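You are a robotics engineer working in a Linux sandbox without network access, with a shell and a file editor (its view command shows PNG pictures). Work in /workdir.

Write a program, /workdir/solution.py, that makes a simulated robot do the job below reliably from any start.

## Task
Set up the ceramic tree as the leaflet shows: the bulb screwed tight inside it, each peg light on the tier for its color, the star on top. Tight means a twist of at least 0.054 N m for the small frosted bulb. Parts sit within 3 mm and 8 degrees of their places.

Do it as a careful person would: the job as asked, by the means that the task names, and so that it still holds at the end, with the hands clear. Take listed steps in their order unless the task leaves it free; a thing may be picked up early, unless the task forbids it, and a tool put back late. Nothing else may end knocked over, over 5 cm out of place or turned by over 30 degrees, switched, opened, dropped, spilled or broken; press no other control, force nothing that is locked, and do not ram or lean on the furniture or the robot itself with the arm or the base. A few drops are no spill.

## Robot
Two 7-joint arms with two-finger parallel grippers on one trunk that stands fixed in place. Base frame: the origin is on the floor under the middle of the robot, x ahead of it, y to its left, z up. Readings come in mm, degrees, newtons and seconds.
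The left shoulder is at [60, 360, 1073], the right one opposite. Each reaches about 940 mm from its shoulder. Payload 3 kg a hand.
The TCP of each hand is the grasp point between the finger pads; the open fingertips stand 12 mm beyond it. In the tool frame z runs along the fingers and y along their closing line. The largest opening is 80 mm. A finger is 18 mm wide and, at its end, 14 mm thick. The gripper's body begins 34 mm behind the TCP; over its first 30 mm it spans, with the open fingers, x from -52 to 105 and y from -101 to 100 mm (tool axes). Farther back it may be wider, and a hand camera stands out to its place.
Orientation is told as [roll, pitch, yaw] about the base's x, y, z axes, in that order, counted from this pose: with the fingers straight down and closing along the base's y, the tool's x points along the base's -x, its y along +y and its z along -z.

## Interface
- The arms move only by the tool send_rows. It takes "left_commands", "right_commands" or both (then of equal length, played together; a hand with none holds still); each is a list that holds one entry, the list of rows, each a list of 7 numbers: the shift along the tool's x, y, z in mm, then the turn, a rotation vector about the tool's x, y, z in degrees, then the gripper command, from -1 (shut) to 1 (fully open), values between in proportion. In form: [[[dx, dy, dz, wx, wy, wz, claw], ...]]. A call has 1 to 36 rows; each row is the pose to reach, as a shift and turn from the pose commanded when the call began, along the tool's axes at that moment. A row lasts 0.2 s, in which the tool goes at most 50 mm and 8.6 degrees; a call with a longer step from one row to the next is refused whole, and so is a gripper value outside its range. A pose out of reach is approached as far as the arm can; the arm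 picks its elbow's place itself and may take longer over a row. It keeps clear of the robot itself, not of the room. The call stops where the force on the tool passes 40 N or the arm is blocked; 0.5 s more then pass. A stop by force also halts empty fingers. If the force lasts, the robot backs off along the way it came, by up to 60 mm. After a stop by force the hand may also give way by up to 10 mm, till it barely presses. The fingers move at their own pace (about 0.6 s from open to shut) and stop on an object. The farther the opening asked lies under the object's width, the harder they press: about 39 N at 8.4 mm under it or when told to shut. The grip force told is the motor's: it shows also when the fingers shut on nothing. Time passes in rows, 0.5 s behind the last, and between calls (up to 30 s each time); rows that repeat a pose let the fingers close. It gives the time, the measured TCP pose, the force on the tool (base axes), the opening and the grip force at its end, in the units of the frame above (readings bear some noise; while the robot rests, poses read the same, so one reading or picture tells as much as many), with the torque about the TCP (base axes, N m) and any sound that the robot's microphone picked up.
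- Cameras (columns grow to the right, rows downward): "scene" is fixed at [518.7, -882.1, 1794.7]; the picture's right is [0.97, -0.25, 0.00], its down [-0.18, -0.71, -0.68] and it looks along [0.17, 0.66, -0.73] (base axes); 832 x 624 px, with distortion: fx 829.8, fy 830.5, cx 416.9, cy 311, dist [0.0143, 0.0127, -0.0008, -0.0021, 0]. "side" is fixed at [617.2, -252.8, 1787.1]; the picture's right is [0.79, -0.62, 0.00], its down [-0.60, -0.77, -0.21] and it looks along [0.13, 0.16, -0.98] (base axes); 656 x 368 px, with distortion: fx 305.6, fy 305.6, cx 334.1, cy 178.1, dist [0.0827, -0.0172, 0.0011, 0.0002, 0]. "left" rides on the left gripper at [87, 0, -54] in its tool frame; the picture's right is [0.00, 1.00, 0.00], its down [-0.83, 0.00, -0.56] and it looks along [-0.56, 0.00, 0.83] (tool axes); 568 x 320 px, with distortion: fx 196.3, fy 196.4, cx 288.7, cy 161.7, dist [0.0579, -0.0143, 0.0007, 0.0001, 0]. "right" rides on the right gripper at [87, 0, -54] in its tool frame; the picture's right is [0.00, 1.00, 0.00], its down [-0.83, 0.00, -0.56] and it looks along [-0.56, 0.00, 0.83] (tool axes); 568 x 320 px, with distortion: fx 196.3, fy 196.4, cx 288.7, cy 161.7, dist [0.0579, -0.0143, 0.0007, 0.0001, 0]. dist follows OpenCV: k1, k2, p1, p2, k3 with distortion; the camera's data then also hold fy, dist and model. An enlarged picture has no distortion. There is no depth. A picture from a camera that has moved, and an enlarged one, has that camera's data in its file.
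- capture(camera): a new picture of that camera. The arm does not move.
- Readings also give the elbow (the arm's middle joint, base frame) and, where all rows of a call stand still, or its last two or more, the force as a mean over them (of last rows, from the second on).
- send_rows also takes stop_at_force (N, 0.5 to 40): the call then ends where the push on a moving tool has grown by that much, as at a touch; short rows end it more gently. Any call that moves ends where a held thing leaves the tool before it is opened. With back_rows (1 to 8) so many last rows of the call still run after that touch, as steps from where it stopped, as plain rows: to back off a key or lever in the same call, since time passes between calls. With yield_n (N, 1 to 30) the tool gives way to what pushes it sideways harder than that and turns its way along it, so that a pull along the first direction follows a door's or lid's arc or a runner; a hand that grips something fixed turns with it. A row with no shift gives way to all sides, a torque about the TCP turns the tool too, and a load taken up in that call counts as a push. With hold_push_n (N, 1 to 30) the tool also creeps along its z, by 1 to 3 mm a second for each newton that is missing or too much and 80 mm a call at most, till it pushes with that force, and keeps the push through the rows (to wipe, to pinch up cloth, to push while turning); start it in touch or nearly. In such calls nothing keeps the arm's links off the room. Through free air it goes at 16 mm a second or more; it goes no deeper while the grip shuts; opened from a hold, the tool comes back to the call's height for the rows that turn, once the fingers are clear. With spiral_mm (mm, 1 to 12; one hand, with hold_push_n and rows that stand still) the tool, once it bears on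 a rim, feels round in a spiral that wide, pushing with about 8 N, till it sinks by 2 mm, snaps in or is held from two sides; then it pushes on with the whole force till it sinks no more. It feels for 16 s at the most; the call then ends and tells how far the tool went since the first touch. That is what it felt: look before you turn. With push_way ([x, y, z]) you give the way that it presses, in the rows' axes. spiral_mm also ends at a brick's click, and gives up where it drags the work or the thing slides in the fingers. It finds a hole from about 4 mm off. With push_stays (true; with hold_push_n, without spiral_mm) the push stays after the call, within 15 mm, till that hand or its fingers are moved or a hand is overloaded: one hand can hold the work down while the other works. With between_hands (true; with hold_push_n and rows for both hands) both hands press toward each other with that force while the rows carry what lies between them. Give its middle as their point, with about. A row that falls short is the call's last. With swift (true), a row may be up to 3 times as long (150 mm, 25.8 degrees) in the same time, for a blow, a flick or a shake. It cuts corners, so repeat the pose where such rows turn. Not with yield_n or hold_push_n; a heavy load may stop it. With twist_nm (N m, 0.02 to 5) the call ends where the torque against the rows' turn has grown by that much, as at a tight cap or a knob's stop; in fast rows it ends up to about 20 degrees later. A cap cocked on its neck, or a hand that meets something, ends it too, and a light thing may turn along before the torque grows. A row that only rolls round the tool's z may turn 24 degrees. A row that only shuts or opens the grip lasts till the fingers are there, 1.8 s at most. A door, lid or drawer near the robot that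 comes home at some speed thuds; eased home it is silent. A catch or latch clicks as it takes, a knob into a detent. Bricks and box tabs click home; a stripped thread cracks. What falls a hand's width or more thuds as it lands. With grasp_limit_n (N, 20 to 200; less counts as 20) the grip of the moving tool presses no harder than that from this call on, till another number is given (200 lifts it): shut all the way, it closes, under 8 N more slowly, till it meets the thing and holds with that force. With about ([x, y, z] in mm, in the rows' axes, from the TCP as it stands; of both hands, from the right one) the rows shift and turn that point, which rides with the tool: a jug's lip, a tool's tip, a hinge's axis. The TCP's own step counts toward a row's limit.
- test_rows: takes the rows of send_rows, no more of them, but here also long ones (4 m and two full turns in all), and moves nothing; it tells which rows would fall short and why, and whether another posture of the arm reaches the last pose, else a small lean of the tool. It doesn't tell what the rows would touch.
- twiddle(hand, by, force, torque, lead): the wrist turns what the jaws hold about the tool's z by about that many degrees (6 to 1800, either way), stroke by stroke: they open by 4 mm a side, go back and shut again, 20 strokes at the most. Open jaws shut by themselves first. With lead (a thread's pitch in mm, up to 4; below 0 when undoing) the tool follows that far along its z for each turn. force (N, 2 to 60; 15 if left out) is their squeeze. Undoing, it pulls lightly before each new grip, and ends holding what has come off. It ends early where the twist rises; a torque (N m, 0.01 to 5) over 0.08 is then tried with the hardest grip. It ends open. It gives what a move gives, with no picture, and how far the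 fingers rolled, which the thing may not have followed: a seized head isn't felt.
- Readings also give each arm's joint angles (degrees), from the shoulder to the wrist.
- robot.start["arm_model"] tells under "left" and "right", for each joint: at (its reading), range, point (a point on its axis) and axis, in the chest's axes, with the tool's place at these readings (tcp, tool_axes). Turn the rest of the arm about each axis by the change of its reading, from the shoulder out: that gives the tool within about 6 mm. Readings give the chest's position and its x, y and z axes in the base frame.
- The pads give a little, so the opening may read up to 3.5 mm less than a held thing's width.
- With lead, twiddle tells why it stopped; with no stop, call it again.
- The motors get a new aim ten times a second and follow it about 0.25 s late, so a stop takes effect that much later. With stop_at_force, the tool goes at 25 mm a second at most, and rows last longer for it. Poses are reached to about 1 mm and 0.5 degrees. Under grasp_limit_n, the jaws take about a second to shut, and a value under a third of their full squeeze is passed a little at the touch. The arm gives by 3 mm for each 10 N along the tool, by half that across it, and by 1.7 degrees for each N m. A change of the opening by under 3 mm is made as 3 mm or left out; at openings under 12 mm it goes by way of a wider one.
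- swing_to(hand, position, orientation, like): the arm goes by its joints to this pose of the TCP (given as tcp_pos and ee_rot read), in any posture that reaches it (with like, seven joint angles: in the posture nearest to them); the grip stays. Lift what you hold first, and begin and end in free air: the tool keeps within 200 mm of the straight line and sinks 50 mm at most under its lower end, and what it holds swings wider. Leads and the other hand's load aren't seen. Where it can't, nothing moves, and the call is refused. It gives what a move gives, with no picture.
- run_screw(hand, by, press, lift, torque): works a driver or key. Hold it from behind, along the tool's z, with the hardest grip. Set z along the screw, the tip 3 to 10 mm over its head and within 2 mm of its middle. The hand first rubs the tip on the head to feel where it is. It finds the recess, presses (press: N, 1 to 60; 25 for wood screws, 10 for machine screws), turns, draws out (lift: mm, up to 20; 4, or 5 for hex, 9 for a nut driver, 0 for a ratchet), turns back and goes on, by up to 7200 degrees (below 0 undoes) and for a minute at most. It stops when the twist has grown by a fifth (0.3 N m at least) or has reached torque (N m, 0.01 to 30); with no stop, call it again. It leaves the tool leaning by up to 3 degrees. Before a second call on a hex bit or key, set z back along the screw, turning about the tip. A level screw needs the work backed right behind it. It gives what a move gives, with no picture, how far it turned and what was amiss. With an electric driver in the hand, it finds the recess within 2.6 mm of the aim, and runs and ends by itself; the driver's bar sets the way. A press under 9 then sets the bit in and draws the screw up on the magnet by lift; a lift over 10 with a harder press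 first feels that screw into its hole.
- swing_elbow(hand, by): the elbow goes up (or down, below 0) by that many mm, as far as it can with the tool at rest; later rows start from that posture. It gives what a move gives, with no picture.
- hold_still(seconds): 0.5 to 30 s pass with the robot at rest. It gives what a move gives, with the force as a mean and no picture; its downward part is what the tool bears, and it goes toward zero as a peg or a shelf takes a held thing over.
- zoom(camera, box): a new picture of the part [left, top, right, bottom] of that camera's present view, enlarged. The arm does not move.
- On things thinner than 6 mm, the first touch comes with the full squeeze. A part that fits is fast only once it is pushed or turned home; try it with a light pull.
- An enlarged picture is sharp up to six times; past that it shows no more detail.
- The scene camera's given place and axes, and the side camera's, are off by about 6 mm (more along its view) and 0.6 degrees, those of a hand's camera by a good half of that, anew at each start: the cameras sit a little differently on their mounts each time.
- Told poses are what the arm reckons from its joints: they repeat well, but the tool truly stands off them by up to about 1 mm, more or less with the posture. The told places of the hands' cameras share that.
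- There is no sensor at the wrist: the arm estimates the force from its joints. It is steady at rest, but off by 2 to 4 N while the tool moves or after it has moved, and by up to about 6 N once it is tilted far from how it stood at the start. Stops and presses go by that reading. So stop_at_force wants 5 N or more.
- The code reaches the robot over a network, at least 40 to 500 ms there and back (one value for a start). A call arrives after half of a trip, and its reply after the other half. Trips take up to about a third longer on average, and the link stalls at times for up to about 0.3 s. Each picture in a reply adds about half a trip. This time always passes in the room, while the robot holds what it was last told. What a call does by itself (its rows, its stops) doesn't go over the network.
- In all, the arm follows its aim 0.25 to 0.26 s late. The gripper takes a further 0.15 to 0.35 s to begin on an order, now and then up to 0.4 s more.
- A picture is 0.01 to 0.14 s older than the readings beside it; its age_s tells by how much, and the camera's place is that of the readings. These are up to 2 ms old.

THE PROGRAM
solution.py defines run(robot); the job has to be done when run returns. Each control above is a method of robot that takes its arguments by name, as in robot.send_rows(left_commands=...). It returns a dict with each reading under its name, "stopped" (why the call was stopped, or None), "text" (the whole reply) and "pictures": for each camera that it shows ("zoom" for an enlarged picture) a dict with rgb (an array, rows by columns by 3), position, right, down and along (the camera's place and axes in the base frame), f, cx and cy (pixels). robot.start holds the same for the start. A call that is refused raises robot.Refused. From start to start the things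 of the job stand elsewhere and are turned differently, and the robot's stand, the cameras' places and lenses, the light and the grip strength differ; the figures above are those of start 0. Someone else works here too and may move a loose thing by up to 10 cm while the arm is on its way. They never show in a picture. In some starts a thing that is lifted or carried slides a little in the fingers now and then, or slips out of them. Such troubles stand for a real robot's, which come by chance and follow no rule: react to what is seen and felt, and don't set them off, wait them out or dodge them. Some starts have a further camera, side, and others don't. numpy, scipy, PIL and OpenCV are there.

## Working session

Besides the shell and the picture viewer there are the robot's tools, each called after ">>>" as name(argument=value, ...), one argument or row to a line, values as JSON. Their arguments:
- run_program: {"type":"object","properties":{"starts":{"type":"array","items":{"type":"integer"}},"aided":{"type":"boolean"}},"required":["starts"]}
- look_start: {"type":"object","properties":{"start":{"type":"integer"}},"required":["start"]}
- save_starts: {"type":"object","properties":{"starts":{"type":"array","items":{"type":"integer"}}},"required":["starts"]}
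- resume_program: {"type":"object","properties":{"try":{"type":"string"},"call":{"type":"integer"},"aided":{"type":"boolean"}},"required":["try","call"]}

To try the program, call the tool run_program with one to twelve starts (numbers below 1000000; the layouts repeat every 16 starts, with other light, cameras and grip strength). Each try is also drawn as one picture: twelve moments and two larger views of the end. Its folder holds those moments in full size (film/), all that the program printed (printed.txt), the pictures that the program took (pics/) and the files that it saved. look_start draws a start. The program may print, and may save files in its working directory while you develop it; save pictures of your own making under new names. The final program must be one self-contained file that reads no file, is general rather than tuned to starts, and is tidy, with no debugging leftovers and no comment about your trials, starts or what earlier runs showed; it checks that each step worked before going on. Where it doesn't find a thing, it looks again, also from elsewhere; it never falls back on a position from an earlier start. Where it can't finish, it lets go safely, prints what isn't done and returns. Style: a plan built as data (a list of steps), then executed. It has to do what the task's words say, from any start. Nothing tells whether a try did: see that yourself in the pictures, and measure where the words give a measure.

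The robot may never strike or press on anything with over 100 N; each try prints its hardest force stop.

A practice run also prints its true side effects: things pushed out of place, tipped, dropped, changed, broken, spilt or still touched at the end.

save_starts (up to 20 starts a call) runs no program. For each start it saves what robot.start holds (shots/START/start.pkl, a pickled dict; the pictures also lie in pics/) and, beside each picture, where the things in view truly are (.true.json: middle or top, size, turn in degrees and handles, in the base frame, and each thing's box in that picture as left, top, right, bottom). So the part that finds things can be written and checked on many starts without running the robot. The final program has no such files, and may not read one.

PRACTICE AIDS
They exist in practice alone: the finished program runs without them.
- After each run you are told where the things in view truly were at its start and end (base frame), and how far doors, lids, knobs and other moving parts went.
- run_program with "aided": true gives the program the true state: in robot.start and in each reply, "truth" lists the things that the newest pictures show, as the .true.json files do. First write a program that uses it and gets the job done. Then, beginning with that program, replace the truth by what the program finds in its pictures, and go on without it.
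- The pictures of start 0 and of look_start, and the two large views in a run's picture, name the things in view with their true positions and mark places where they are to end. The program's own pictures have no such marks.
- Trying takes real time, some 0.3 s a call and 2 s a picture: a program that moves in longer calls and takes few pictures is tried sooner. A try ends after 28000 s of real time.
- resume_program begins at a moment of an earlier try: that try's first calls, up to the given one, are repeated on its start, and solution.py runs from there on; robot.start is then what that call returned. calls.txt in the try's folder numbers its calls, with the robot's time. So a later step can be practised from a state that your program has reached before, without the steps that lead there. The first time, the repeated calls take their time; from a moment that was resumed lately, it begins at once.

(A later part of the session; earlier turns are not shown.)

```bash
cd /workdir; cat src/c_search* src/d_arms*
```

```text
# ------------------------------------------------------------------------------------------------ searching

LOOKS_LIKE = {"yellow": ("yellow", "star", "bulb"), "brass": ("yellow", "star"), "white": ("stand", "tree"),
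              "red": ("red",), "blue": ("blue",)}


class Evidence:
    """What some pictures tell about new parts, given the parts that are known already."""

    def __init__(self, views, known):
        self.views = views
        self.stencils = [(part.kind, view, view.stencil(part.hulls(), 2)) for part in known for view in views]
        self.stencils += [("fingers", view, view.stencil(view.fingers(), 3)) for view in views]

    def covered(self, view, kinds=None):
        layers = [mask for kind, owner, mask in self.stencils if owner is view and (kinds is None or kind in kinds)]
        return np.max(layers, axis=0) if layers else np.zeros(view.size, np.uint8)

    def support(self, colour, balls):
        """How fully the balls lie in patches of the colour (0 to 1), and in how many pictures that could be told."""
        total, count = np.zeros(balls.shape[:-1]), np.zeros(balls.shape[:-1])
        for view in self.views:
            pixels = view.project(balls[..., :3])
            fill = view.sample(view.thickness(colour), pixels) / view.scale(balls[..., :3]) / balls[..., 3]
            telling = view.sample(self.covered(view, LOOKS_LIKE[colour]), pixels) == 0
            telling &= (view.sample(self.covered(view), pixels) == 0) | (fill > 0.3)
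            total += np.where(telling, np.minimum(fill, 1), 0)
            count += telling
        return total, count

    def score(self, shape, poses):
        """How well the shape at each of the poses is borne out (0 to 1)."""
        scores = []
        for colour, cores in shape.cores:
            centres = carry(poses, cores[:, :3])
            balls = np.concatenate([centres, np.broadcast_to(cores[:, 3:], centres.shape[:-1] + (1,))], axis=-1)
            total, count = (values.mean(-1) for values in self.support(colour, balls))
            scores.append(total / (np.maximum(count, min(2, len(self.views))) + 0.15))
        return np.min(scores, axis=0)

    def seeds(self, shape, heights):
        """Places where the thickest spot of such a shape may be."""
        colour, cores = shape.cores[0]
        radius, places = cores[:, 3].max(), []
        for view in self.views:
            thickness = view.thickness(colour)
            crest = (thickness > 0.93 * ndimage.maximum_filter(thickness, 5)) & (thickness > 1.5)
            rows, columns = np.nonzero(crest & (self.covered(view, LOOKS_LIKE[colour]) == 0))
            _, chosen = np.unique(rows // 3 * 10000 + columns // 3, return_index=True)
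            rows, columns = rows[chosen], columns[chosen]
            rays = view.rays(np.c_[columns, rows])
            points = view.eye + rays[:, None] * ((heights - view.eye[2]) / rays[:, 2:])[..., None]
            size = thickness[rows, columns][:, None] / view.scale(points) / radius
            places.append(points[(size > 0.55) & (size < 2.4) & (rays[:, 2:] < 0)])
        places = np.vstack(places)
        total, count = self.support(colour, balls_at(places, radius))
        merit = total / (np.maximum(count, min(2, len(self.views))) + 0.5)
        order = np.argsort(-merit)
        order = order[merit[order] > 0.4]
        _, chosen = np.unique(np.round(places[order] / 3), axis=0, return_index=True)
        return places[order[np.sort(chosen)]]


def attitudes(kind):
    """The ways a part may stand or lie, each with a small handicap if it is an unusual one."""
    spins = range(0, 180, 15) if kind == "star" else [0]
    options = [(frame(yaw=spin), 0.0) for spin in spins]
    for tilt, handicap in ((30, 0.1), (60, 0.1), (90, 0.03), (105, 0.05)):
        options += [(frame(pitch=tilt, yaw=way) @ frame(yaw=90), handicap) for way in range(0, 360, 15)]
    poses, handicaps = zip(*options)
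    return np.array(poses), np.array(handicaps)


def search(kind, count, views, known, table, floors):
    """Up to `count` small parts of this kind in the pictures that rest between two heights over the table."""
    shape, found = SHAPES[kind], []
    turns, handicaps = attitudes(kind)
    turns = turns @ frame(-shape.middle * UP)
    drops = lowest_point(turns, shape.balls) - table
    heights = np.arange(floors[0] - drops.max(), floors[1] - drops.min(), 1.5)
    while len(found) < count:
        evidence = Evidence(views, known + found)
        seeds = evidence.seeds(shape, heights)[:16000 // len(turns)]
        rests = seeds[:, 2:] + drops
        seed, turn = np.nonzero((rests > floors[0]) & (rests < floors[1]))
        if not len(seed):
            break
        poses = shifted(turns[turn], seeds[seed])
        scores = evidence.score(shape, poses) - handicaps[turn]
        if scores.max() < 0.5:
            break
        order = np.argsort(-scores)
        _, firsts = np.unique(tilt_of(poses[order]).round(), return_index=True)
        options = []
        for k in order[np.sort(firsts)]:
            if scores[k] > scores.max() - 0.2 and all(merit < scores[k] + 0.9 for merit, _ in options):
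                part = Part(kind, poses[k])
                part.pose, agreed = fit_resting(views, part, known + found, table, 4, 3.5)
                options.append((scores[k] + agreed, part))
        merit, part = max(options, key=lambda option: option[0])
        if merit < 1:
            break
        found.append(part)
    return found


def search_near(views, part, others, table):
    """A stand-in for the part where close views show it, if it has moved a little; None if they don't show it."""
    if part.kind in BIG_PARTS:
        edges, offsets = edges_of(part, views, others), lattice((18, 2), (18, 2), (0, 1))
        results = [best_shift(views, edges, part.pose @ frame(yaw=turn), offsets, 1.5) for turn in np.arange(-15, 15, 2.5)]
        return Part(part.kind, max(results, key=lambda result: result[0])[1])
    floor = part.lowest() - table
    known = [other for other in others if other is not part]
    return next(iter(search(part.kind, 1, views, known, table, (-3, floor + 30))), None)


def hole_darkness(views, tree):
    """How dark the places of the tree's holes are against the glaze round them."""
    total = 0.0
    for view, tier in itertools.product(views, TIERS[:3]):
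        mouths = carry(tree, tier.mouths())
        mouths = mouths[np.sum(unit(mouths - place_of(tree) - tier.hole_height * UP) * unit(view.eye - mouths), 1) > -0.1]
        light = view.rgb[..., 1]
        inside = view.sample(light, view.project(mouths[:, None] + ring(1, -1, 4))).mean(1)
        around = view.sample(light, view.project(mouths[:, None] + ring(5.3, 0, 10)))
        total += np.nansum(np.clip(1 - inside / (np.sort(around, axis=1)[:, 2] + 0.01), 0, 0.5))
    return total


def search_tree(views, foot_heights, known):
    """The tree, found by its green body and then by its rims; None if the pictures don't show it."""
    eyes = np.mean([view.eye for view in views], axis=0)
    spots = lattice((500, 10), (700, 10), (0, 1)) + [eyes[0] + 200, eyes[1], np.mean(foot_heights)]
    body = np.vstack([ring(45, 45, 6), ring(30, 90, 5), ring(15, 135, 4), [[0, 0, 175]]])
    seen = np.array([view.sample(cv2.blur(view.mask("green").astype(np.float32), (15, 15)),
                                 view.project(spots[:, None] + body)) for view in views])
    green = np.nansum(seen, axis=(0, 2)) / (np.isfinite(seen).sum((0, 2)) + len(body))
    if green.max() < 0.2:
        return None
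    spot = spots[green > 0.9 * green.max()].mean(0)
    views = [views[k] for k in np.argsort(-np.nansum(seen[:, np.argmax(green)], axis=1))[:3]]
    offsets = np.vstack([lattice((24, 3), (24, 3), (0, 1)) + (height - spot[2]) * UP for height in foot_heights])

    def edges(view, pose):
        for colour, points, normals in rim_edges(view, Part("tree", pose), np.zeros(view.size, np.uint8)):
            yield colour, points[::3], normals[::3]

    _, pose = max((best_shift(views, edges, frame(spot, yaw=yaw), offsets, 2.5) for yaw in range(0, 180, 5)),
                  key=lambda result: result[0])
    tree = Part("tree", pose)
    pose, agreed = fit_resting(views, tree, known, foot_heights[0], 4, 3.5)
    pose = max((pose, pose @ frame(yaw=180)), key=lambda option: hole_darkness(views, option))
    return Part("tree", pose) if agreed > 0.45 else None


def search_stand(views, foot_heights):
    """The stand, found by its ring of red dots; None if the pictures don't show it."""
    cell, size, border = 2.5, np.array([400, 560]), 24
    corner = np.r_[np.mean([view.eye for view in views], axis=0)[:2] + [200, 0] - cell * size / 2, 0]
    specks = [cv2.morphologyEx(view.contrast("red"), cv2.MORPH_TOPHAT, np.ones((9, 9), np.uint8)) for view in views]
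    specks = [cv2.GaussianBlur(cv2.dilate(np.clip(image / 0.2 - 0.4, 0, 1), None), (0, 0), 1) for image in specks]
    square = np.float32([[0, 0], [1, 0], [1, 1], [0, 1]]) * 60 + size / 2
    options = []
    for height in foot_heights:
        points = corner + np.c_[square * cell, np.full(4, height + STAND_DOTS[0, 2])]
        plan = sum(cv2.warpPerspective(image, cv2.getPerspectiveTransform(
            np.float32(view.project(points)), np.float32(square)), tuple(size)) for view, image in zip(views, specks))
        plan = np.sqrt(plan.T.clip(max=3))
        for yaw in np.arange(0, 30, 2.5):
            starts = np.round(carry(frame(yaw=yaw), STAND_DOTS)[:, :2] / cell).astype(int) + border
            score = sum(plan[x:x + size[0] - 2 * border, y:y + size[1] - 2 * border] for x, y in starts)
            best = np.add(np.unravel_index(np.argmax(score), score.shape), border)
            options.append((score.max() / len(STAND_DOTS), frame(corner + [*best * cell, height], yaw=yaw)))
    score, pose = max(options, key=lambda option: option[0])
    stand = Part("stand", pose)
    stand.pose, _ = fit_resting(views, stand, (), pose[2, 3], 3, 2.5)
    return stand if score > 1 else None


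class Board:
    """A flat wooden board with a raised block on it."""

    def __init__(self, pose, half, block_shift, block_half):
        self.pose, self.half = pose, half
        self.filling = np.vstack([slab(half, BOARD_LOW), slab(block_half, BOARD_HIGH) + [block_shift, 0, 0, 0]])

    def balls(self):
        return balls_at(carry(self.pose, self.filling[:, :3]), self.filling[:, 3])


def slab(half, top):
    """Balls that fill a slab."""
    def grid(inset, step):
        spans = [np.linspace(inset - side, side - inset, int(2 * side / step) + 2) for side in half]
        return np.array([(x, y, top - inset) for x in spans[0] for y in spans[1]])

    edge = grid(2, 3.0)
    return np.vstack([balls_at(edge[np.any(np.abs(edge[:, :2]) > half - 2.1, axis=1)], 2.6), balls_at(grid(8, 8.0), 8.5)])


class Ground:
    """The table top and the wooden boards on it, from what the pictures show between the parts."""
    CELL = 2.0

    def __init__(self, views, parts, height):
        self.height = height
        middles = np.array([part.middle for part in parts])
        self.far_end = middles[:, 0].max() + 85
        self.corner = middles[:, :2].min(0) - 220
        counts = ((middles[:, :2].max(0) + 220 - self.corner) / self.CELL).astype(int)
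        self.top = self.outline(self.share(views, parts, "table", counts, 0) > 0.6)
        self.boards = [self.board(pose, half, parts) for pose, half in self.rectangles(views, parts)]

    def share(self, views, parts, colour, counts, rise):
        """For each cell, the share of the pictures with a free view of it that show it in this colour."""
        cells = self.corner + self.CELL * np.stack(np.mgrid[:counts[0], :counts[1]], axis=-1)
        points, evidence = np.dstack([cells, np.full(counts, self.height + rise)]), Evidence(views, parts)
        votes = np.array([view.sample(np.where(evidence.covered(view), np.nan, view.mask(colour)), view.project(points))
                          for view in views])
        return np.nansum(votes, axis=0) / np.maximum(np.isfinite(votes).sum(0), 1)

    def outline(self, bare):
        """For each cell, how far it lies inside the table's edge."""
        labels, _ = ndimage.label(ndimage.binary_opening(bare, iterations=4))
        largest = labels == np.argmax(np.bincount(labels[labels > 0]))
        top = cv2.fillConvexPoly(np.zeros(bare.shape, np.uint8), cv2.convexHull(cv2.findNonZero(np.uint8(largest))), 1)
        return ndimage.distance_transform_edt(np.pad(top, 1))[1:-1, 1:-1] * self.CELL

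    def rectangles(self, views, parts):
        """Yields the pose and the half size of each large patch of wood on the table."""
        wood = self.share(views, parts, "wood", self.top.shape, BOARD_LOW) > 0.7
        labels, count = ndimage.label(ndimage.binary_opening(wood, iterations=2) & (self.top > 3))
        for label in range(1, count + 1):
            cells = self.corner + self.CELL * np.argwhere(labels == label)
            if len(cells) * self.CELL ** 2 > 12000:
                middle, size, turn = cv2.minAreaRect(cells.astype(np.float32))
                yield frame([*middle, 0], yaw=turn + 90 * (size[0] < size[1])), np.sort(size)[::-1] / 2 + 1

    @staticmethod
    def board(pose, half, parts):
        """The tree's board, with the star's block at one end, or else the pegs' board."""
        stars = [carry(inv(pose), part.middle) for part in parts if part.kind == "star"]
        if stars and np.all(np.abs(stars[0][:2]) < half):
            return Board(pose, half, np.sign(stars[0][0]) * (half[0] - 31), np.array([21, 83]))
        return Board(pose, half, 0, half - 13)

    def follow_boards(self, views, parts):
        """Notes where the boards are now, as far as the pictures show them whole."""
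        for (pose, half), board in itertools.product(self.rectangles(views, parts), self.boards):
            if np.abs(half - board.half).max() < 5 and norm(place_of(pose) - place_of(board.pose)) < 130:
                turn = wrapped(yaw_of(pose) - yaw_of(board.pose), 180)
                board.pose = frame(place_of(pose), yaw=yaw_of(board.pose) + turn)

    def balls(self):
        return np.vstack([np.zeros((1, 4))] + [board.balls() for board in self.boards]) + [0, 0, self.height, 0]

    def inside(self, points):
        """How far the points lie inside the table's edge."""
        cells = (np.atleast_2d(points)[:, :2] - self.corner) / self.CELL
        return ndimage.map_coordinates(self.top, cells.T, order=1)


# ------------------------------------------------------------------------------------------------ arms

UPPER_ARM, FOREARM, WRIST_OFFSET, HAND_LENGTH = 326.6, 392.7, 88.0, 207.0
WIDE_BOX = [133, 34, 445, 210]      # the part of a hand's picture that shows the table but not the fingers
FINGER_BOX = [194, 196, 384, 303]   # the part that shows the fingers


class Trouble(Exception):
    """Something did not go as planned."""


def camera_of(picture):
    camera = frame(picture["position"])
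    camera[:3, :3] = Rotation.from_matrix(np.transpose([picture[way] for way in ("right", "down", "along")])).as_matrix()
    return camera


class Hand:
    """One arm with its gripper and camera."""

    def __init__(self, robot, name):
        self.robot, self.name, self.side = robot, name, 1 if name == "left" else -1
        self.shoulder = np.add(robot.start["chest position"], robot.start["arm_model"][name]["point"][1])
        self.home = tool_frame(self.shoulder + [430, 90 * self.side, 30])
        self.note(robot.start)
        self.lens = robot.start["pictures"][name]
        self.told_mount = self.mount = inv(self.tool) @ camera_of(self.lens)
        self.gain = self.home_joints = None
        self.opening = min(self.width, 80.0)
        self.grip = Grip(np.eye(4), 0, air=50)
        self.load = self.grasp = self.source = None
        self.way_out, self.mishaps = [], []

    def note(self, reply):
        self.reply = reply
        self.tool = tool_frame(self.reading("tcp_pos"), self.reading("ee_rot"))
        self.width = float(self.reading("width"))

    def reading(self, name):
        return np.array(self.reply[f"{self.name}_{name}"], float)

    def call(self, control, **arguments):
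        try:
            reply = getattr(self.robot, control)(**arguments)
        except self.robot.Refused as refusal:
            raise Trouble(f"{control} was refused: {refusal}") from refusal
        if "clock" in reply:
            self.note(reply)
        return reply

    def joints(self, tools):
        """Roughly where the wrist and the elbow are for these tool poses."""
        along = axis_of(tools)
        flange = place_of(tools) - HAND_LENGTH * along - self.shoulder
        wrist = flange - WRIST_OFFSET * unit(flange - along * np.sum(flange * along, -1, keepdims=True))
        span, line = norm(wrist, axis=-1, keepdims=True), unit(wrist)
        run = (UPPER_ARM ** 2 - FOREARM ** 2 + span ** 2) / (2 * span)
        elbow = line * run + unit(UP - line * line[..., 2:]) * np.sqrt(np.maximum(UPPER_ARM ** 2 - run ** 2, 0))
        return self.shoulder + wrist, self.shoulder + elbow

    def middle_yaw(self, tools):
        """The yaw at which the last joint is in the middle of its range."""
        return bearing(place_of(tools) - self.shoulder) - 45 * self.side

    def roll(self, tools):
        return wrapped(bearing(-tools[..., :3, 0]) - self.middle_yaw(tools))

    def strain(self, tools):
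        """How awkward these poses are for the arm: near 0 at ease, infinite out of reach."""
        wrist, elbow = self.joints(tools)
        span, roll = norm(wrist - self.shoulder, axis=-1), np.abs(self.roll(tools))
        forward = np.sum(axis_of(tools) * unit((wrist - self.shoulder) * [1, 1, 0]), axis=-1)
        bend = elevation(wrist - elbow) + np.degrees(np.arctan2(-axis_of(tools)[..., 2], forward)) - 12
        cost = np.interp(span, [680, 704, 716], [0, 0.6, 2]) + (roll / 150) ** 4 + np.maximum(5 - bend, 0) / 50
        return np.where((span < 716) & (roll < 152) & (bend > -24), cost, np.inf)

    @contextmanager
    def minding(self, tool):
        """Remembers this tool pose if there is trouble."""
        try:
            yield
        except Trouble:
            self.mishaps.append(tool)
            raise

    def wariness(self, tools):
        """A cost for poses like those at which something went wrong before."""
        gaps = [apart(tools, mishap) for mishap in self.mishaps]
        return sum(1.2 * np.exp(-(shift / 25) ** 2 - (turn / 20) ** 2) for shift, turn in gaps)

    def path(self, stops, step, turn):
        """Poses on eased straight legs from the first stop through the others, at most `step` and `turn` apart."""
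        stops = np.array(stops)
        values = np.c_[place_of(stops), orientation_of(stops)[:, :2], self.middle_yaw(stops) + self.roll(stops)]
        legs = []
        for start, end in zip(values, values[1:]):
            count = int(1.5 * max(norm(end[:3] - start[:3]) / step, norm(end[3:] - start[3:]) / turn)) + 1
            share = np.arange(1, count + 1)[:, None] / count
            legs.append(start + (end - start) * share ** 2 * (3 - 2 * share))
        values = np.vstack(legs)
        poses = shifted(np.tile(np.eye(4), (len(values), 1, 1)), values[:, :3])
        poses[:, :3, :3] = Rotation.from_euler("xyz", values[:, 3:], degrees=True).as_matrix()
        return poses @ FINGERS_DOWN

    def rows(self, poses):
        relative = inv(self.tool) @ np.array(poses)
        turns = Rotation.from_matrix(relative[:, :3, :3]).as_rotvec(degrees=True)
        for before, turn in zip(turns, turns[1:]):
            if norm(turn - before) > 180:
                turn -= 360 * unit(turn)
        return np.c_[place_of(relative), turns, np.full(len(turns), self.opening / 40 - 1)]

    def send(self, rows, control="send_rows", **options):
        return self.call(control, **{f"{self.name}_commands": [np.asarray(rows, float).tolist()]}, **options)

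    def can_follow(self, stops):
        poses = self.path([self.tool, *stops], 60, 25)
        rows = self.rows(poses)[np.unique(np.linspace(0, len(poses) - 1, 36).round().astype(int))]
        with suppress(Trouble):
            return f"{self.name} hand would fall short" not in self.send(rows, "test_rows")
        return True

    def miss(self, tool):
        return norm(place_of(self.tool) - place_of(tool))

    def at_home(self):
        return max(apart(self.tool, self.home)) < 13

    def move(self, *stops, speed=40.0, exact=False):
        """Goes through the stops at up to `speed` mm a row; if `exact`, it makes up for what it missed the last by."""
        poses = [*self.path([self.tool, *stops], speed, 8.0), stops[-1], stops[-1]]
        while poses:
            rows = self.rows(poses[:36])
            rows = rows[np.cumsum(norm(rows[:, 3:6], axis=1) > 170) == 0]
            stopped = self.send(rows)["stopped"]
            if self.load and self.width < 3:
                raise Trouble(f"the {self.load.kind} part slipped out of the fingers")
            if stopped or self.miss(poses[len(rows) - 1]) > 12 or norm(self.reading("contact_force")) > 22:
                raise Trouble(f"the {self.name} arm was held up")
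            poses = poses[len(rows):]
        if exact and self.miss(stops[-1]) > 0.6:
            self.send(self.rows([stops[-1]] * 2))

    def set_fingers(self, opening, **options):
        self.opening = opening
        self.send(self.rows([self.tool] * 4), **options)

    def ease_posture(self):
        """At home: brings the joints back to how they first stood there."""
        joints = self.reading("joint angles")
        if self.home_joints is None:
            self.home_joints = joints
        elif np.abs(joints - self.home_joints).max() > 15:
            self.call("swing_to", hand=self.name, position=place_of(self.home).tolist(), orientation=[0, 0, 0],
                      like=self.home_joints.tolist())

    def zoom(self, box):
        picture = self.call("zoom", camera=self.name, box=[int(round(side)) for side in box])["pictures"]["zoom"]
        self.tool = camera_of(picture) @ inv(self.told_mount)
        if self.gain is None:
            self.gain = 1 / table_colour(picture["rgb"].astype(np.float32))
        load = Part(self.load.kind, self.tool @ self.grasp).hulls() if self.load else []
        return View(picture, self.tool @ self.mount, self.tool, self.gain, self.width, load)

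    def look(self, points, margin):
        """An enlarged picture that shows these points and `margin` mm round them."""
        local = carry(inv(self.tool @ self.mount), points)
        scale = self.lens["f"] / np.maximum(local[:, 2:], 30)
        pixels = local[:, :2] * scale + [self.lens["cx"], self.lens["cy"]]
        low, high = (pixels - margin * scale).min(0), (pixels + margin * scale).max(0)
        size = np.array(self.lens["rgb"].shape[1::-1])
        half = size * np.clip(np.max((high - low) / size), 1 / 6, 1) / 2
        middle = np.clip((low + high) / 2, half, size - half)
        return self.zoom([*(middle - half), *(middle + half)])

    def calibrate(self):
        """Finds how the camera truly sits on the gripper, and tells whether that worked."""
        if self.gain is None:
            self.zoom(WIDE_BOX)
        mount, agreed = true_mount(self.zoom(FINGER_BOX))
        if agreed > 0.6:
            self.mount = mount
        return agreed > 0.6
```

```bash
cd /workdir; cat src/e_plan* src/f_scene*
```

```text
# ------------------------------------------------------------------------------------------------ grips

@dataclass(eq=False)
class Grip:
    """A way to hold a part: `tool` is the tool's pose in the part's frame."""
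    tool: np.ndarray
    width: float
    handicap: float = 0.0
    direct: bool = True     # whether the part can go to its seat in this grip
    skew: float = 0.0       # by how much the closing fingers turn a lying part
    air: float = 12.0

    @property
    def opening(self):
        return self.width + self.air + 0.4 * abs(self.skew)

    @property
    def approach(self):
        return swivelled(self.tool, self.skew)


def hold(lean, height, ahead=0.0, spin=0.0, flipped=False):
    """The fingers lean toward the part's axis, which passes `ahead` of the TCP; the camera is low unless flipped."""
    return frame(yaw=spin) @ tool_frame((-ahead, 0, height), (0, -lean, 0)) @ frame(yaw=180 * flipped)


def swivelled(tool, turn, slope=0.0):
    """A hold on a lying part, turned about the vertical."""
    pivot = tool[2, 3] * UP
    return frame(pivot, roll=turn, pitch=slope) @ shifted(tool, -pivot)


def hold_lying(lean, height, radius, flipped=False):
    """A hold in which the fingertips stay just over what the part lies on."""
    tip = 9.5 * np.sin(np.radians(lean)) + 6.5 * abs(np.cos(np.radians(lean))) + 2.5
    return hold(lean, height, tip + 1 - 0.87 * radius, flipped=flipped)


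def standing_grips(width, height):
    grips = [Grip(hold(lean, height, 5), width, handicap) for lean, handicap in ((26, 0), (31, 0.2), (20, 0.3))]
    return grips + [Grip(hold(lean, height, min(lean, 5), flipped=True), width, 0.6 + lean / 100, False)
                    for lean in (0, 25, 35, 41, 46)]


def lying_grips(radius, length, necks):
    """Grips across a lying round part at its (height, width) necks, of which the first is the best, and end to end."""
    grips = [Grip(hold_lying(lean, necks[0][0], radius), necks[0][1], 0.8 + abs(lean - 53) / 60) for lean in (45, 53, 60)]
    for lean, flipped in itertools.product(range(50, 131, 20), (False, True)):
        handicap = 1 + abs(lean - 90) / 100
        grips += [Grip(hold_lying(lean, height, radius, flipped), width, handicap + 0.7 * rank + abs(skew) / 15, False, skew, 10)
                  for rank, (height, width) in enumerate(necks) for skew in range(-60, 61, 15)]
        grips += [Grip(swivelled(hold_lying(lean, length / 2, radius, flipped), 90, slope), length, handicap + 0.9, False)
                  for slope in (0, -4, 4)]
    return grips


@dataclass
class Handling:
    standing: list  # grips
    lying: list
    force: float
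    lift: float     # how far it is raised before it is carried
    heights: tuple  # how far above its seat it is aimed, is checked for having gone in, and is let go
    speed: float
    round: bool = True

    def grips(self, upright, direct):
        grips = self.standing if upright else self.standing + self.lying
        return sorted((grip for grip in grips if grip.direct or not direct), key=lambda grip: grip.handicap)


PEG_HANDLING = Handling(standing_grips(11.6, 26), lying_grips(5.9, 39, [(21, 11.6)]), 20, 46, (15, 7, 2), 30)
HANDLING = {
    **{colour: PEG_HANDLING for colour in PEG_COLOURS},
    "bulb": Handling(standing_grips(22, 33), lying_grips(11, 53, [(31, 22), (7, 11.4)]),
                     20, 46, (10, 2, 0.5), 30),
    "star": Handling([Grip(hold(lean, 39, 0, spin, flipped), 8, lean / 80 + 0.2 * flipped, air=16)
                      for lean in (0, 15, 25) for spin in (0, 180) for flipped in (False, True)],
                     [Grip(hold(45, 44, 10.5, spin), 41, 1.0) for spin in (90, -90)], 20, 40, (15, 7, 1.5), 25, False),
    "stand": Handling([Grip(hold(lean, height, flipped=flipped), 22, lean / 100 + 0.1 * flipped)
                       for lean, height in ((0, 48), (15, 49.5), (22, 50), (30, 50.2), (38, 50.2))
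                       for flipped in (False, True)], [], 200, 12, (12, 0, 0), 18),
    "tree": Handling([Grip(hold(0, 197, spin=spin), 18, air=18) for spin in range(0, 360, 30)], [],
                     200, 12, (63, 4, 0), 16, False),
}
SCREW_GRIP = Grip(hold(0, 35), 22, air=14)


def equal_poses(part):
    """The poses that look like the part's; in the first, a round part's x axis points down."""
    if not HANDLING[part.kind].round:
        return part.pose[None]
    return part.pose @ frame(yaw=bearing(-part.pose[2])) @ SPINS


# ------------------------------------------------------------------------------------------------ free space

ROOMY = 12.0    # a gap that needs no care


def gripper_boxes(grip):
    """(corner, corner, rounding) of boxes that hold the gripper, with some air, while its fingers move."""
    inner, outer = grip.width / 2, grip.opening / 2
    boxes = [((-9, inner, -6), (9, outer + 15, 12), 2.5), ((-11, inner + 9, -34), (11, outer + 27, -6), 2.0)]
    boxes += [(np.multiply(low, (1, -1, 1)), np.multiply(high, (1, -1, 1)), edge) for low, high, edge in boxes]
    return boxes + [((-23, -104, -62), (23, 104, -31), 8.0), ((-33, -105, -118), (33, 105, -56), 10.0),
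                    ((-56, -16, -94), (-25, 16, -48), 3.0)]


WRIST_BALLS = np.array([(95, 0, -69, 27), (45, 0, -90, 14), (65, 0, -82, 14), (0, 0, -150, 60), (0, 0, -210, 70)], float)


class Space:
    """The room that is left between some parts, the ground and the far end of the work place."""

    def __init__(self, ground, parts):
        self.ground = ground
        self.balls = np.vstack([ground.balls(), *(part.balls() for part in parts)])
        self.index = cKDTree(self.balls[:, :3])

    def room(self, points):
        """The level distance from the points to the nearest thing."""
        return np.min(cdist(points[:, :2], self.balls[:, :2]) - self.balls[:, 3], axis=1)

    def gaps(self, tools, centres, radii, half=np.zeros(3)):
        """For each tool pose, the narrowest gap round its rounded boxes, which lie along the tool's axes."""
        count, flat = centres.shape[1], centres.reshape(-1, 3)
        pairs = cKDTree(flat).sparse_distance_matrix(self.index, norm(half) + radii.max() + 9 + ROOMY,
                                                     output_type="ndarray")
        owner, balls = pairs["i"] // count, self.balls[pairs["j"]]
        local = np.einsum("nk,nkj->nj", balls[:, :3] - flat[pairs["i"]], tools[owner, :3, :3])
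        extent = (np.abs(tools[:, :3, :3]) @ half)[:, None] + radii[:, None]
        height = centres[..., 2] - extent[..., 2] - self.ground.height
        behind = self.ground.far_end + 0.45 * height - centres[..., 0] - extent[..., 0]
        gaps = np.minimum(height, behind).min(1).clip(max=ROOMY)
        np.minimum.at(gaps, owner, norm(np.maximum(np.abs(local) - half, 0), axis=1) - radii[pairs["i"] % count] - balls[:, 3])
        return gaps

    def ball_gaps(self, tools, balls):
        return self.gaps(tools, carry(tools, balls[:, :3]), balls[:, 3])

    def arm_gaps(self, hand, grip, tools):
        wrist, elbow = hand.joints(tools)
        forearm = wrist[:, None] + unit(elbow - wrist)[:, None] * np.array([0, 70, 140, 210])[:, None]
        gaps = [self.gaps(tools, forearm, np.full(4, 75.0)), self.ball_gaps(tools, WRIST_BALLS)]
        for low, high, edge in gripper_boxes(grip):
            gaps.append(self.gaps(tools, carry(tools, [np.add(low, high) / 2]), np.array([edge]),
                                  np.abs(np.subtract(high, low)) / 2 - edge))
        return np.min(gaps, axis=0)

    def cost(self, hand, grip, tools, stops, load=None):
        """What it costs to pass the stops (back, rise, out) at each of these tool poses; `load` is held at the last."""
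        paths = np.stack([backed(tools, *stop) for stop in stops], axis=1)
        cost = hand.strain(paths).max(1) + hand.wariness(tools)
        cost[(np.abs(tools[:, 2, 1]) > 0.14) | (tools[:, 2, 2] > -0.45)] = np.inf
        live = np.isfinite(cost)
        if live.any():
            gaps = self.arm_gaps(hand, grip, paths[live].reshape(-1, 4, 4)).reshape(-1, len(stops)).min(1)
            if load is not None:
                gaps = np.minimum(gaps, self.ball_gaps(paths[live, -1], load) + 2)
            cost[live] += np.where(gaps > 0.3, (1 - gaps / ROOMY) ** 2 + 2 * np.exp(-gaps.clip(0) / 1.2), np.inf)
        return cost

    def route(self, hand, grip, start, end, load=None):
        """The stops of a short and low way between two tool poses that keeps clear of things; None if there is none."""
        low = min(start[2, 3], end[2, 3])
        for rise, pull in sorted(itertools.product((0, 20, 45, 80, 130, 190, 260, 330), (0, 60, 130, 200)),
                                 key=lambda option: option[0] + 1.5 * option[1]):
            vias = [shifted(tool, max(low + rise - tool[2, 3], 0) * UP
                            + pull * unit((hand.shoulder - place_of(tool)) * [1, 1, 0])) for tool in (start, end)]
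            tools = np.vstack([start[None], hand.path([start, *vias, end], 12, 6)])
            wrong = ~np.isfinite(hand.strain(tools))
            if wrong[np.argmin(wrong):-1].any():
                continue
            gaps = self.arm_gaps(hand, grip, tools)
            if load is not None:
                gaps = np.minimum(gaps, self.ball_gaps(tools, load))
            need = [min(gaps[k], 4) - 1 + 0.15 * norm(place_of(tools) - place_of(tools[k]), axis=1) for k in (0, -1)]
            if np.all(gaps >= np.min(need, axis=0).clip(max=9)):
                return [via for via, tool in zip(vias, (start, end)) if norm(via - tool) > 1] + [end]
        return None


# ------------------------------------------------------------------------------------------------ planning

COUNTS = {"star": 1, "bulb": 1, **{tier.colour: tier.holes for tier in TIERS[:3]}}
LOOKS = (80.0, 25.0)        # how far back from its grip a part is looked at
LEAD_IN = [(0, 0, 32), (5, 26, 32), (10, 52, 32)]     # the way back from over a seat to where it is first looked at
RETREAT = 55.0
VANTAGE_LEANS = [(0, False), (20, False), (35, False), (25, True), (45, True)]
TIGHT = 3.5                 # the cost from which on a move leaves little room


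@dataclass(eq=False)
class Move:
    """A planned transfer; `spin` turns the part's frame as the grip needs it, and `goal` is for that frame."""
    hand: Hand
    part: Part
    grip: Grip
    spin: np.ndarray
    goal: np.ndarray
    base: Part
    cost: float

    @property
    def take(self):
        return self.part.pose @ self.spin @ self.grip.approach

    @property
    def give(self):
        return self.goal @ self.grip.tool

    @property
    def hover(self):
        return hover_over(self.part, self.base)


def hover_over(part, base):
    if part.base is not None:
        return 5.0
    return HANDLING[part.kind].heights[0] if base else 12.0


class Scene:
    """What is known about the things on the table, and which moves that allows."""

    def __init__(self, hands):
        self.hands, self.parts, self.ground = hands, [], None

    def one(self, kind):
        for part in self.parts:
            if part.kind == kind:
                return part
        raise Trouble(f"no {kind} is in sight")

    def loose(self, *kinds):
        return [part for part in self.parts if part.kind in kinds and part.base is None]

    def riders(self, part):
        return [rider for other in self.parts if other.base is part for rider in (other, *self.riders(other))]

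    def set_pose(self, part, pose):
        for rider in self.riders(part):
            rider.pose = pose @ inv(part.pose) @ rider.pose
        part.pose = pose

    def level(self, height):
        """Sets the table's height, and lets the parts that lie about there rest on it or on a board."""
        self.ground.height = height
        for part in self.parts:
            for rise in (0,) if part.upright else (0, BOARD_LOW, BOARD_HIGH):
                if part.base is None and abs(height + rise - part.lowest()) < 4.4:
                    self.set_pose(part, shifted(part.pose, (height + rise - part.lowest()) * UP))

    @contextmanager
    def supposing(self, poses=(), without=()):
        """For a while, some parts are elsewhere and others are gone."""
        before = [(part, part.pose) for part in self.parts]
        for part, pose in poses:
            self.set_pose(part, pose)
        self.parts = [part for part in self.parts if part not in without]
        try:
            yield
        finally:
            self.parts = [part for part, _ in before]
            for part, pose in before:
                part.pose = pose

    def space(self, carried=None):
        """The space among the parts; for a carried part, without it, what it bears and what it turns in."""
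        gone = [carried, *self.riders(carried)] if carried else []
        if carried and carried.kind == "tree" and carried.base:
            gone += [carried.base, *self.riders(carried.base)]
        return Space(self.ground, [part for part in self.parts if part not in gone])

    def seats(self, kind):
        """The part that takes one of this kind, and the poses in it that are still free."""
        if kind == "bulb":
            return self.one("stand"), self.one("stand").pose @ frame(BULB_LOOSE * UP) @ SPINS
        if kind == "tree":
            return self.one("stand"), self.one("stand").pose @ frame(TREE_SEAT * UP) @ SPINS[::2]
        tree, tier = self.one("tree"), next(tier for tier in TIERS if tier.colour == kind)
        taken = [place_of(inv(tree.pose) @ part.pose) for part in self.riders(tree)]
        feet = [foot for foot in tier.mouths() - STEM * UP if all(norm(foot - other) > 15 for other in taken)]
        if kind == "star":
            return tree, tree.pose @ frame(feet[0]) @ SPINS[::12]
        return tree, tree.pose @ np.array([frame(foot, yaw=bearing(-foot) + aside)
                                           for foot in feet for aside in range(-45, 46, 15)])

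    def note_if_seated(self, part):
        """Takes a part that was found in a free seat as set into it."""
        base, seats = self.seats(part.kind)
        for seat in seats:
            if part.upright and norm(place_of(seat) - place_of(part.pose)) < 5:
                part.base, part.pose = base, shifted(part.pose, place_of(seat) - place_of(part.pose))
                return

    @staticmethod
    def pick_costs(space, hand, grip, kind, poses):
        lift = HANDLING[kind].lift
        stops = [(back, 0) for back in (80, 55, 30, 15, 0)] + [(0, lift / 2), (0, lift)]
        return space.cost(hand, grip, poses @ grip.approach, stops, load_balls(kind, inv(grip.tool)))

    @staticmethod
    def place_costs(space, hand, grip, kind, goals, hover):
        stops = [(RETREAT, 0), (RETREAT / 2, 0), (0, 0), (0, hover / 2), (0, hover)]
        if kind not in BIG_PARTS:
            stops += [np.add(stop, (0, hover, 0)) for stop in LEAD_IN]
        return space.cost(hand, grip, goals @ grip.tool, stops, load_balls(kind, inv(grip.tool)))

    def holds(self, part, direct=True):
        """Yields, the better grips first, each (hand, grip, poses, costs) with which the part can be picked up."""
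        space, poses = self.space(part), equal_poses(part)
        for grip in HANDLING[part.kind].grips(part.upright, direct):
            for hand in self.hands:
                costs = self.pick_costs(space, hand, grip, part.kind, poses)
                if np.isfinite(costs).any():
                    yield hand, grip, poses[np.isfinite(costs)], costs[np.isfinite(costs)]

    def ready(self, part):
        """Whether the part can be picked up so that it can go straight to its seat."""
        return any(costs.min() < 2 for _, _, _, costs in self.holds(part))

    def moves(self, part, goals, base=None):
        """The ways to bring a part to one of the goals, the best first."""
        space, found = self.space(part), []
        for hand, grip, poses, picks in self.holds(part, direct=base is not None):
            if found and grip.handicap > min(move.cost for move in found):
                break
            places = self.place_costs(space, hand, grip, part.kind, goals, hover_over(part, base))
            turns = hand.roll(poses @ grip.approach)[:, None] - hand.roll(goals @ grip.tool)
            costs = grip.handicap + picks[:, None] + places + np.abs(turns) / 500
            for pick, place in zip(*np.unravel_index(np.argsort(costs, axis=None)[:3], costs.shape)):
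                if np.isfinite(costs[pick, place]):
                    found.append(Move(hand, part, grip, inv(part.pose) @ poses[pick], goals[place], base, costs[pick, place]))
        return sorted(found, key=lambda move: move.cost)

    def vantages(self, part):
        """Up to two (hand, tool pose) from which a small part is in plain sight, from different sides."""
        space, options = self.space(part), []
        for hand, (lean, flipped) in itertools.product(self.hands, VANTAGE_LEANS):
            tools = backed(frame(part.middle) @ SPINS[::2] @ hold(lean, 0, flipped=flipped), LOOKS[0])
            sight = balls_at(np.linspace(place_of(hand.mount), LOOKS[0] * UP, 14, endpoint=False), 2)
            ways = unit(part.middle - place_of(tools @ hand.mount))
            costs = space.cost(hand, hand.grip, tools, [(0, 0)], sight) + np.abs(elevation(ways) + 40) / 50
            options += [option for option in zip(costs, ways, itertools.repeat(hand), tools) if np.isfinite(option[0])]
        if not options:
            return []
        _, way, hand, tool = min(options, key=lambda option: option[0])
        second = min(options, key=lambda option: option[0] + 3 * abs(option[1] @ way - 0.4) + 0.6 * (option[2] is not hand))
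        return [(hand, tool), second[2:]]

    def seat_moves(self, part, limit=np.inf):
        base, seats = self.seats(part.kind)
        return [move for move in self.moves(part, seats, base) if move.cost < limit]

    def way(self, move):
        """All stops of a move from where its hand is now; None if things are in the way."""
        hand, grip, part = move.hand, move.grip, move.part
        take, give = move.take, move.give
        lifted, aimed = backed(take, rise=lift_of(move)), first_aim(give, part.kind, move.hover)
        there = self.space().route(hand, grip, hand.tool, backed(take, LOOKS[0]))
        over = there and self.space(part).route(hand, grip, lifted, aimed, load_balls(part.kind, inv(grip.tool)))
        return over and [*there, take, lifted, *over, give, backed(give, RETREAT)]

    def best_turn(self, parts, limit):
        """A pose of the tree on its stand that lets one of these parts be set in, with many more seats in reach."""
        tree, kind = self.one("tree"), parts[0].kind
        usable = {}
        for part in parts:
            for hand, grip, _, costs in self.holds(part):
                usable.setdefault((hand, part.upright), grip)

        def merit(pose):
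            with self.supposing([(tree, pose)]):
                space, (_, seats) = self.space(), self.seats(kind)
                costs = np.min([self.place_costs(space, hand, grip, kind, seats, HANDLING[kind].heights[0])
                                for (hand, _), grip in usable.items()], axis=0)
                _, holes = np.unique(place_of(seats).round(), axis=0, return_inverse=True)
            return sum(max(0.0, 1 - costs[holes == hole].min() / 5) for hole in set(holes))

        poses = frame(place_of(tree.pose), yaw=yaw_of(tree.base.pose)) @ SPINS[::2]
        turns = np.abs(wrapped(yaw_of(poses) - yaw_of(tree.pose)))
        merits = np.array([merit(pose) if usable and turn > 15 else 0 for pose, turn in zip(poses, turns)])
        for k in [k for k in np.argsort(turns / 2000 - merits) if merits[k] > 0][:4]:
            with self.supposing([(tree, poses[k])]):
                if any(self.way(move) for part in parts for move in self.seat_moves(part, limit)[:3]):
                    return poses[k]
        return None

    def finished(self, site):
        """Supposes the stand at the site with the tree on it, unless the tree is on its stand already."""
        stand, tree = self.one("stand"), self.one("tree")
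        return self.supposing([] if tree.base else [(stand, frame(site)), (tree, frame(site + TREE_SEAT * UP))])

    def screw_moves(self):
        """The ways to take the bulb from above with room to turn it, the best first."""
        bulb, found = self.one("bulb"), []
        space, poses = self.space(bulb), frame(place_of(bulb.pose)) @ SPINS
        for hand in self.hands:
            costs = space.cost(hand, SCREW_GRIP, poses @ SCREW_GRIP.tool, [(80, 0), (40, 0), (0, 0), (-8, 0)])
            costs = np.max([np.roll(costs, step) for step in range(-1, 11)], axis=0)
            found += [Move(hand, bulb, SCREW_GRIP, inv(bulb.pose) @ pose, pose, None, cost)
                      for pose, cost in zip(poses, costs) if np.isfinite(cost)]
        return sorted(found, key=lambda move: move.cost)

    def suits(self, site):
        """Whether the whole job can be done with the stand at this site, once the small parts are out of the way."""
        stand, tree, bulb, star = (self.one(kind) for kind in ("stand", "tree", "bulb", "star"))
        with self.supposing(without=self.loose(*PEG_COLOURS)):
            with self.supposing([(stand, frame(site)), (bulb, frame(site + BULB_LOOSE * UP))]):
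                if not (self.screw_moves() and self.moves(tree, self.seats("tree")[1], stand)):
                    return False
                with self.finished(site):
                    if not self.ready(star):
                        return False
            with self.supposing(without=[bulb]):
                return norm(site - place_of(stand.pose)) < 10 or bool(self.moves(stand, frame(site) @ SPINS))

    def spots(self, step):
        """Places all over the table, with their level distances from the shoulders."""
        spots = lattice((220, step), (480, step), (0, 1)) + [self.hands[0].shoulder[0] + 620, 0, self.ground.height]
        return spots, cdist(spots[:, :2], [hand.shoulder[:2] for hand in self.hands])

    def choose_site(self):
        """A place for the stand that both arms can work at, with as few small parts to clear away as can be."""
        stand, small = self.one("stand"), self.loose("bulb", *PEG_COLOURS)
        spots, reach = self.spots(10)
        spots[np.argmin(norm(spots - place_of(stand.pose), axis=1))] = place_of(stand.pose)
        good = (reach.min(1) < 765) & (reach.max(1) < 860) & (self.ground.inside(spots) > 80)
        spots, reach = spots[good], reach[good]
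        with self.supposing(without=[stand, *self.riders(stand), *small]):
            room = self.space().room(spots)
        offsets = np.array([part.middle for part in small]).reshape(-1, 1, 3)[..., :2] - spots[:, :2]
        gaps = norm(offsets, axis=2)
        cost = np.sum((gaps < 108) + 0.6 * ((gaps < 200) & (offsets[..., 0] > 20)), axis=0)
        cost += np.maximum(reach - 720, 0).sum(1) / 100 + np.maximum(90 - room, 0) / 20
        cost += norm(spots - place_of(stand.pose), axis=1) > 1
        for k in [k for k in np.argsort(cost) if room[k] > 71][:60]:
            if self.suits(spots[k]):
                return spots[k]
        raise Trouble("there is no room for the stand")

    def resting_places(self, hand):
        """Tool poses at which the held part rests where it came from or, if it is small, on the table near there."""
        tool, pose = hand.source
        before, now = Part(hand.load.kind, pose), Part(hand.load.kind, tool @ hand.grasp)
        tool = shifted(tool, np.r_[(place_of(pose) - place_of(now.pose))[:2], before.lowest() - now.lowest()])
        if now.kind in BIG_PARTS:
            return [tool]
        spots, _ = self.spots(20)
        space, foot = self.space(hand.load), np.r_[before.middle[:2], before.lowest()]
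        spots = spots[(space.room(spots) > 40) & (self.ground.inside(spots) > 55)]
        tools = shifted(np.tile(tool, (len(spots), 1, 1)), spots - foot)
        costs = space.cost(hand, hand.grip, tools, [(0, 0), (0, 40), (35, 0)]) + norm(spots - foot, axis=1) / 200
        return [tool, *(tools[k] for k in np.argsort(costs)[:3] if np.isfinite(costs[k]))]

    def parking_moves(self, part, site, avoid=()):
        """The ways to set a small part down, as it stands or lies, where it will be ready for the tree."""
        spots, reach = self.spots(20)
        good = (reach.min(1) < 790) & (self.ground.inside(spots) > (35 if part.upright else 60)) & (norm(spots - site, axis=1) > 125)
        spots, reach = spots[good], reach[good]
        room = self.space(part).room(spots)
        cost = norm(spots - part.middle, axis=1) / 200 + np.maximum(60 - room, 0) / 15 + np.maximum(reach.min(1) - 720, 0) / 50
        for place in (part.middle, *avoid):
            cost += np.maximum(110 - norm(spots - place, axis=1), 0) / 20
        rest = np.eye(4) if part.upright else frame(pitch=90) @ frame(-part.shape.middle * UP)
        rest = shifted(rest, -lowest_point(rest, part.shape.balls) * UP)
        for k in [k for k in np.argsort(cost) if room[k] > 32][:25]:
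            goals = frame(spots[k]) @ SPINS @ rest
            with self.finished(site):
                space = self.space(part)
                later = np.min([self.pick_costs(space, hand, grip, part.kind, goals) for hand in self.hands
                                for grip in HANDLING[part.kind].grips(part.upright, True)], axis=0)
            moves = self.moves(part, goals[later < 1.6]) if later.min() < 1.6 else []
            if moves:
                return moves
        return []


def load_balls(kind, grasp):
    """The balls of a held part in the tool's frame."""
    return Part(kind, grasp).balls()


def lift_of(move):
    return move.hover if move.part.base else HANDLING[move.part.kind].lift


def first_aim(give, kind, hover):
    """Where the carrying ends: over the goal for the big parts, with a view of it for the small ones."""
    over = backed(give, rise=hover)
    return over if kind in BIG_PARTS else backed(over, *LEAD_IN[-1])
```

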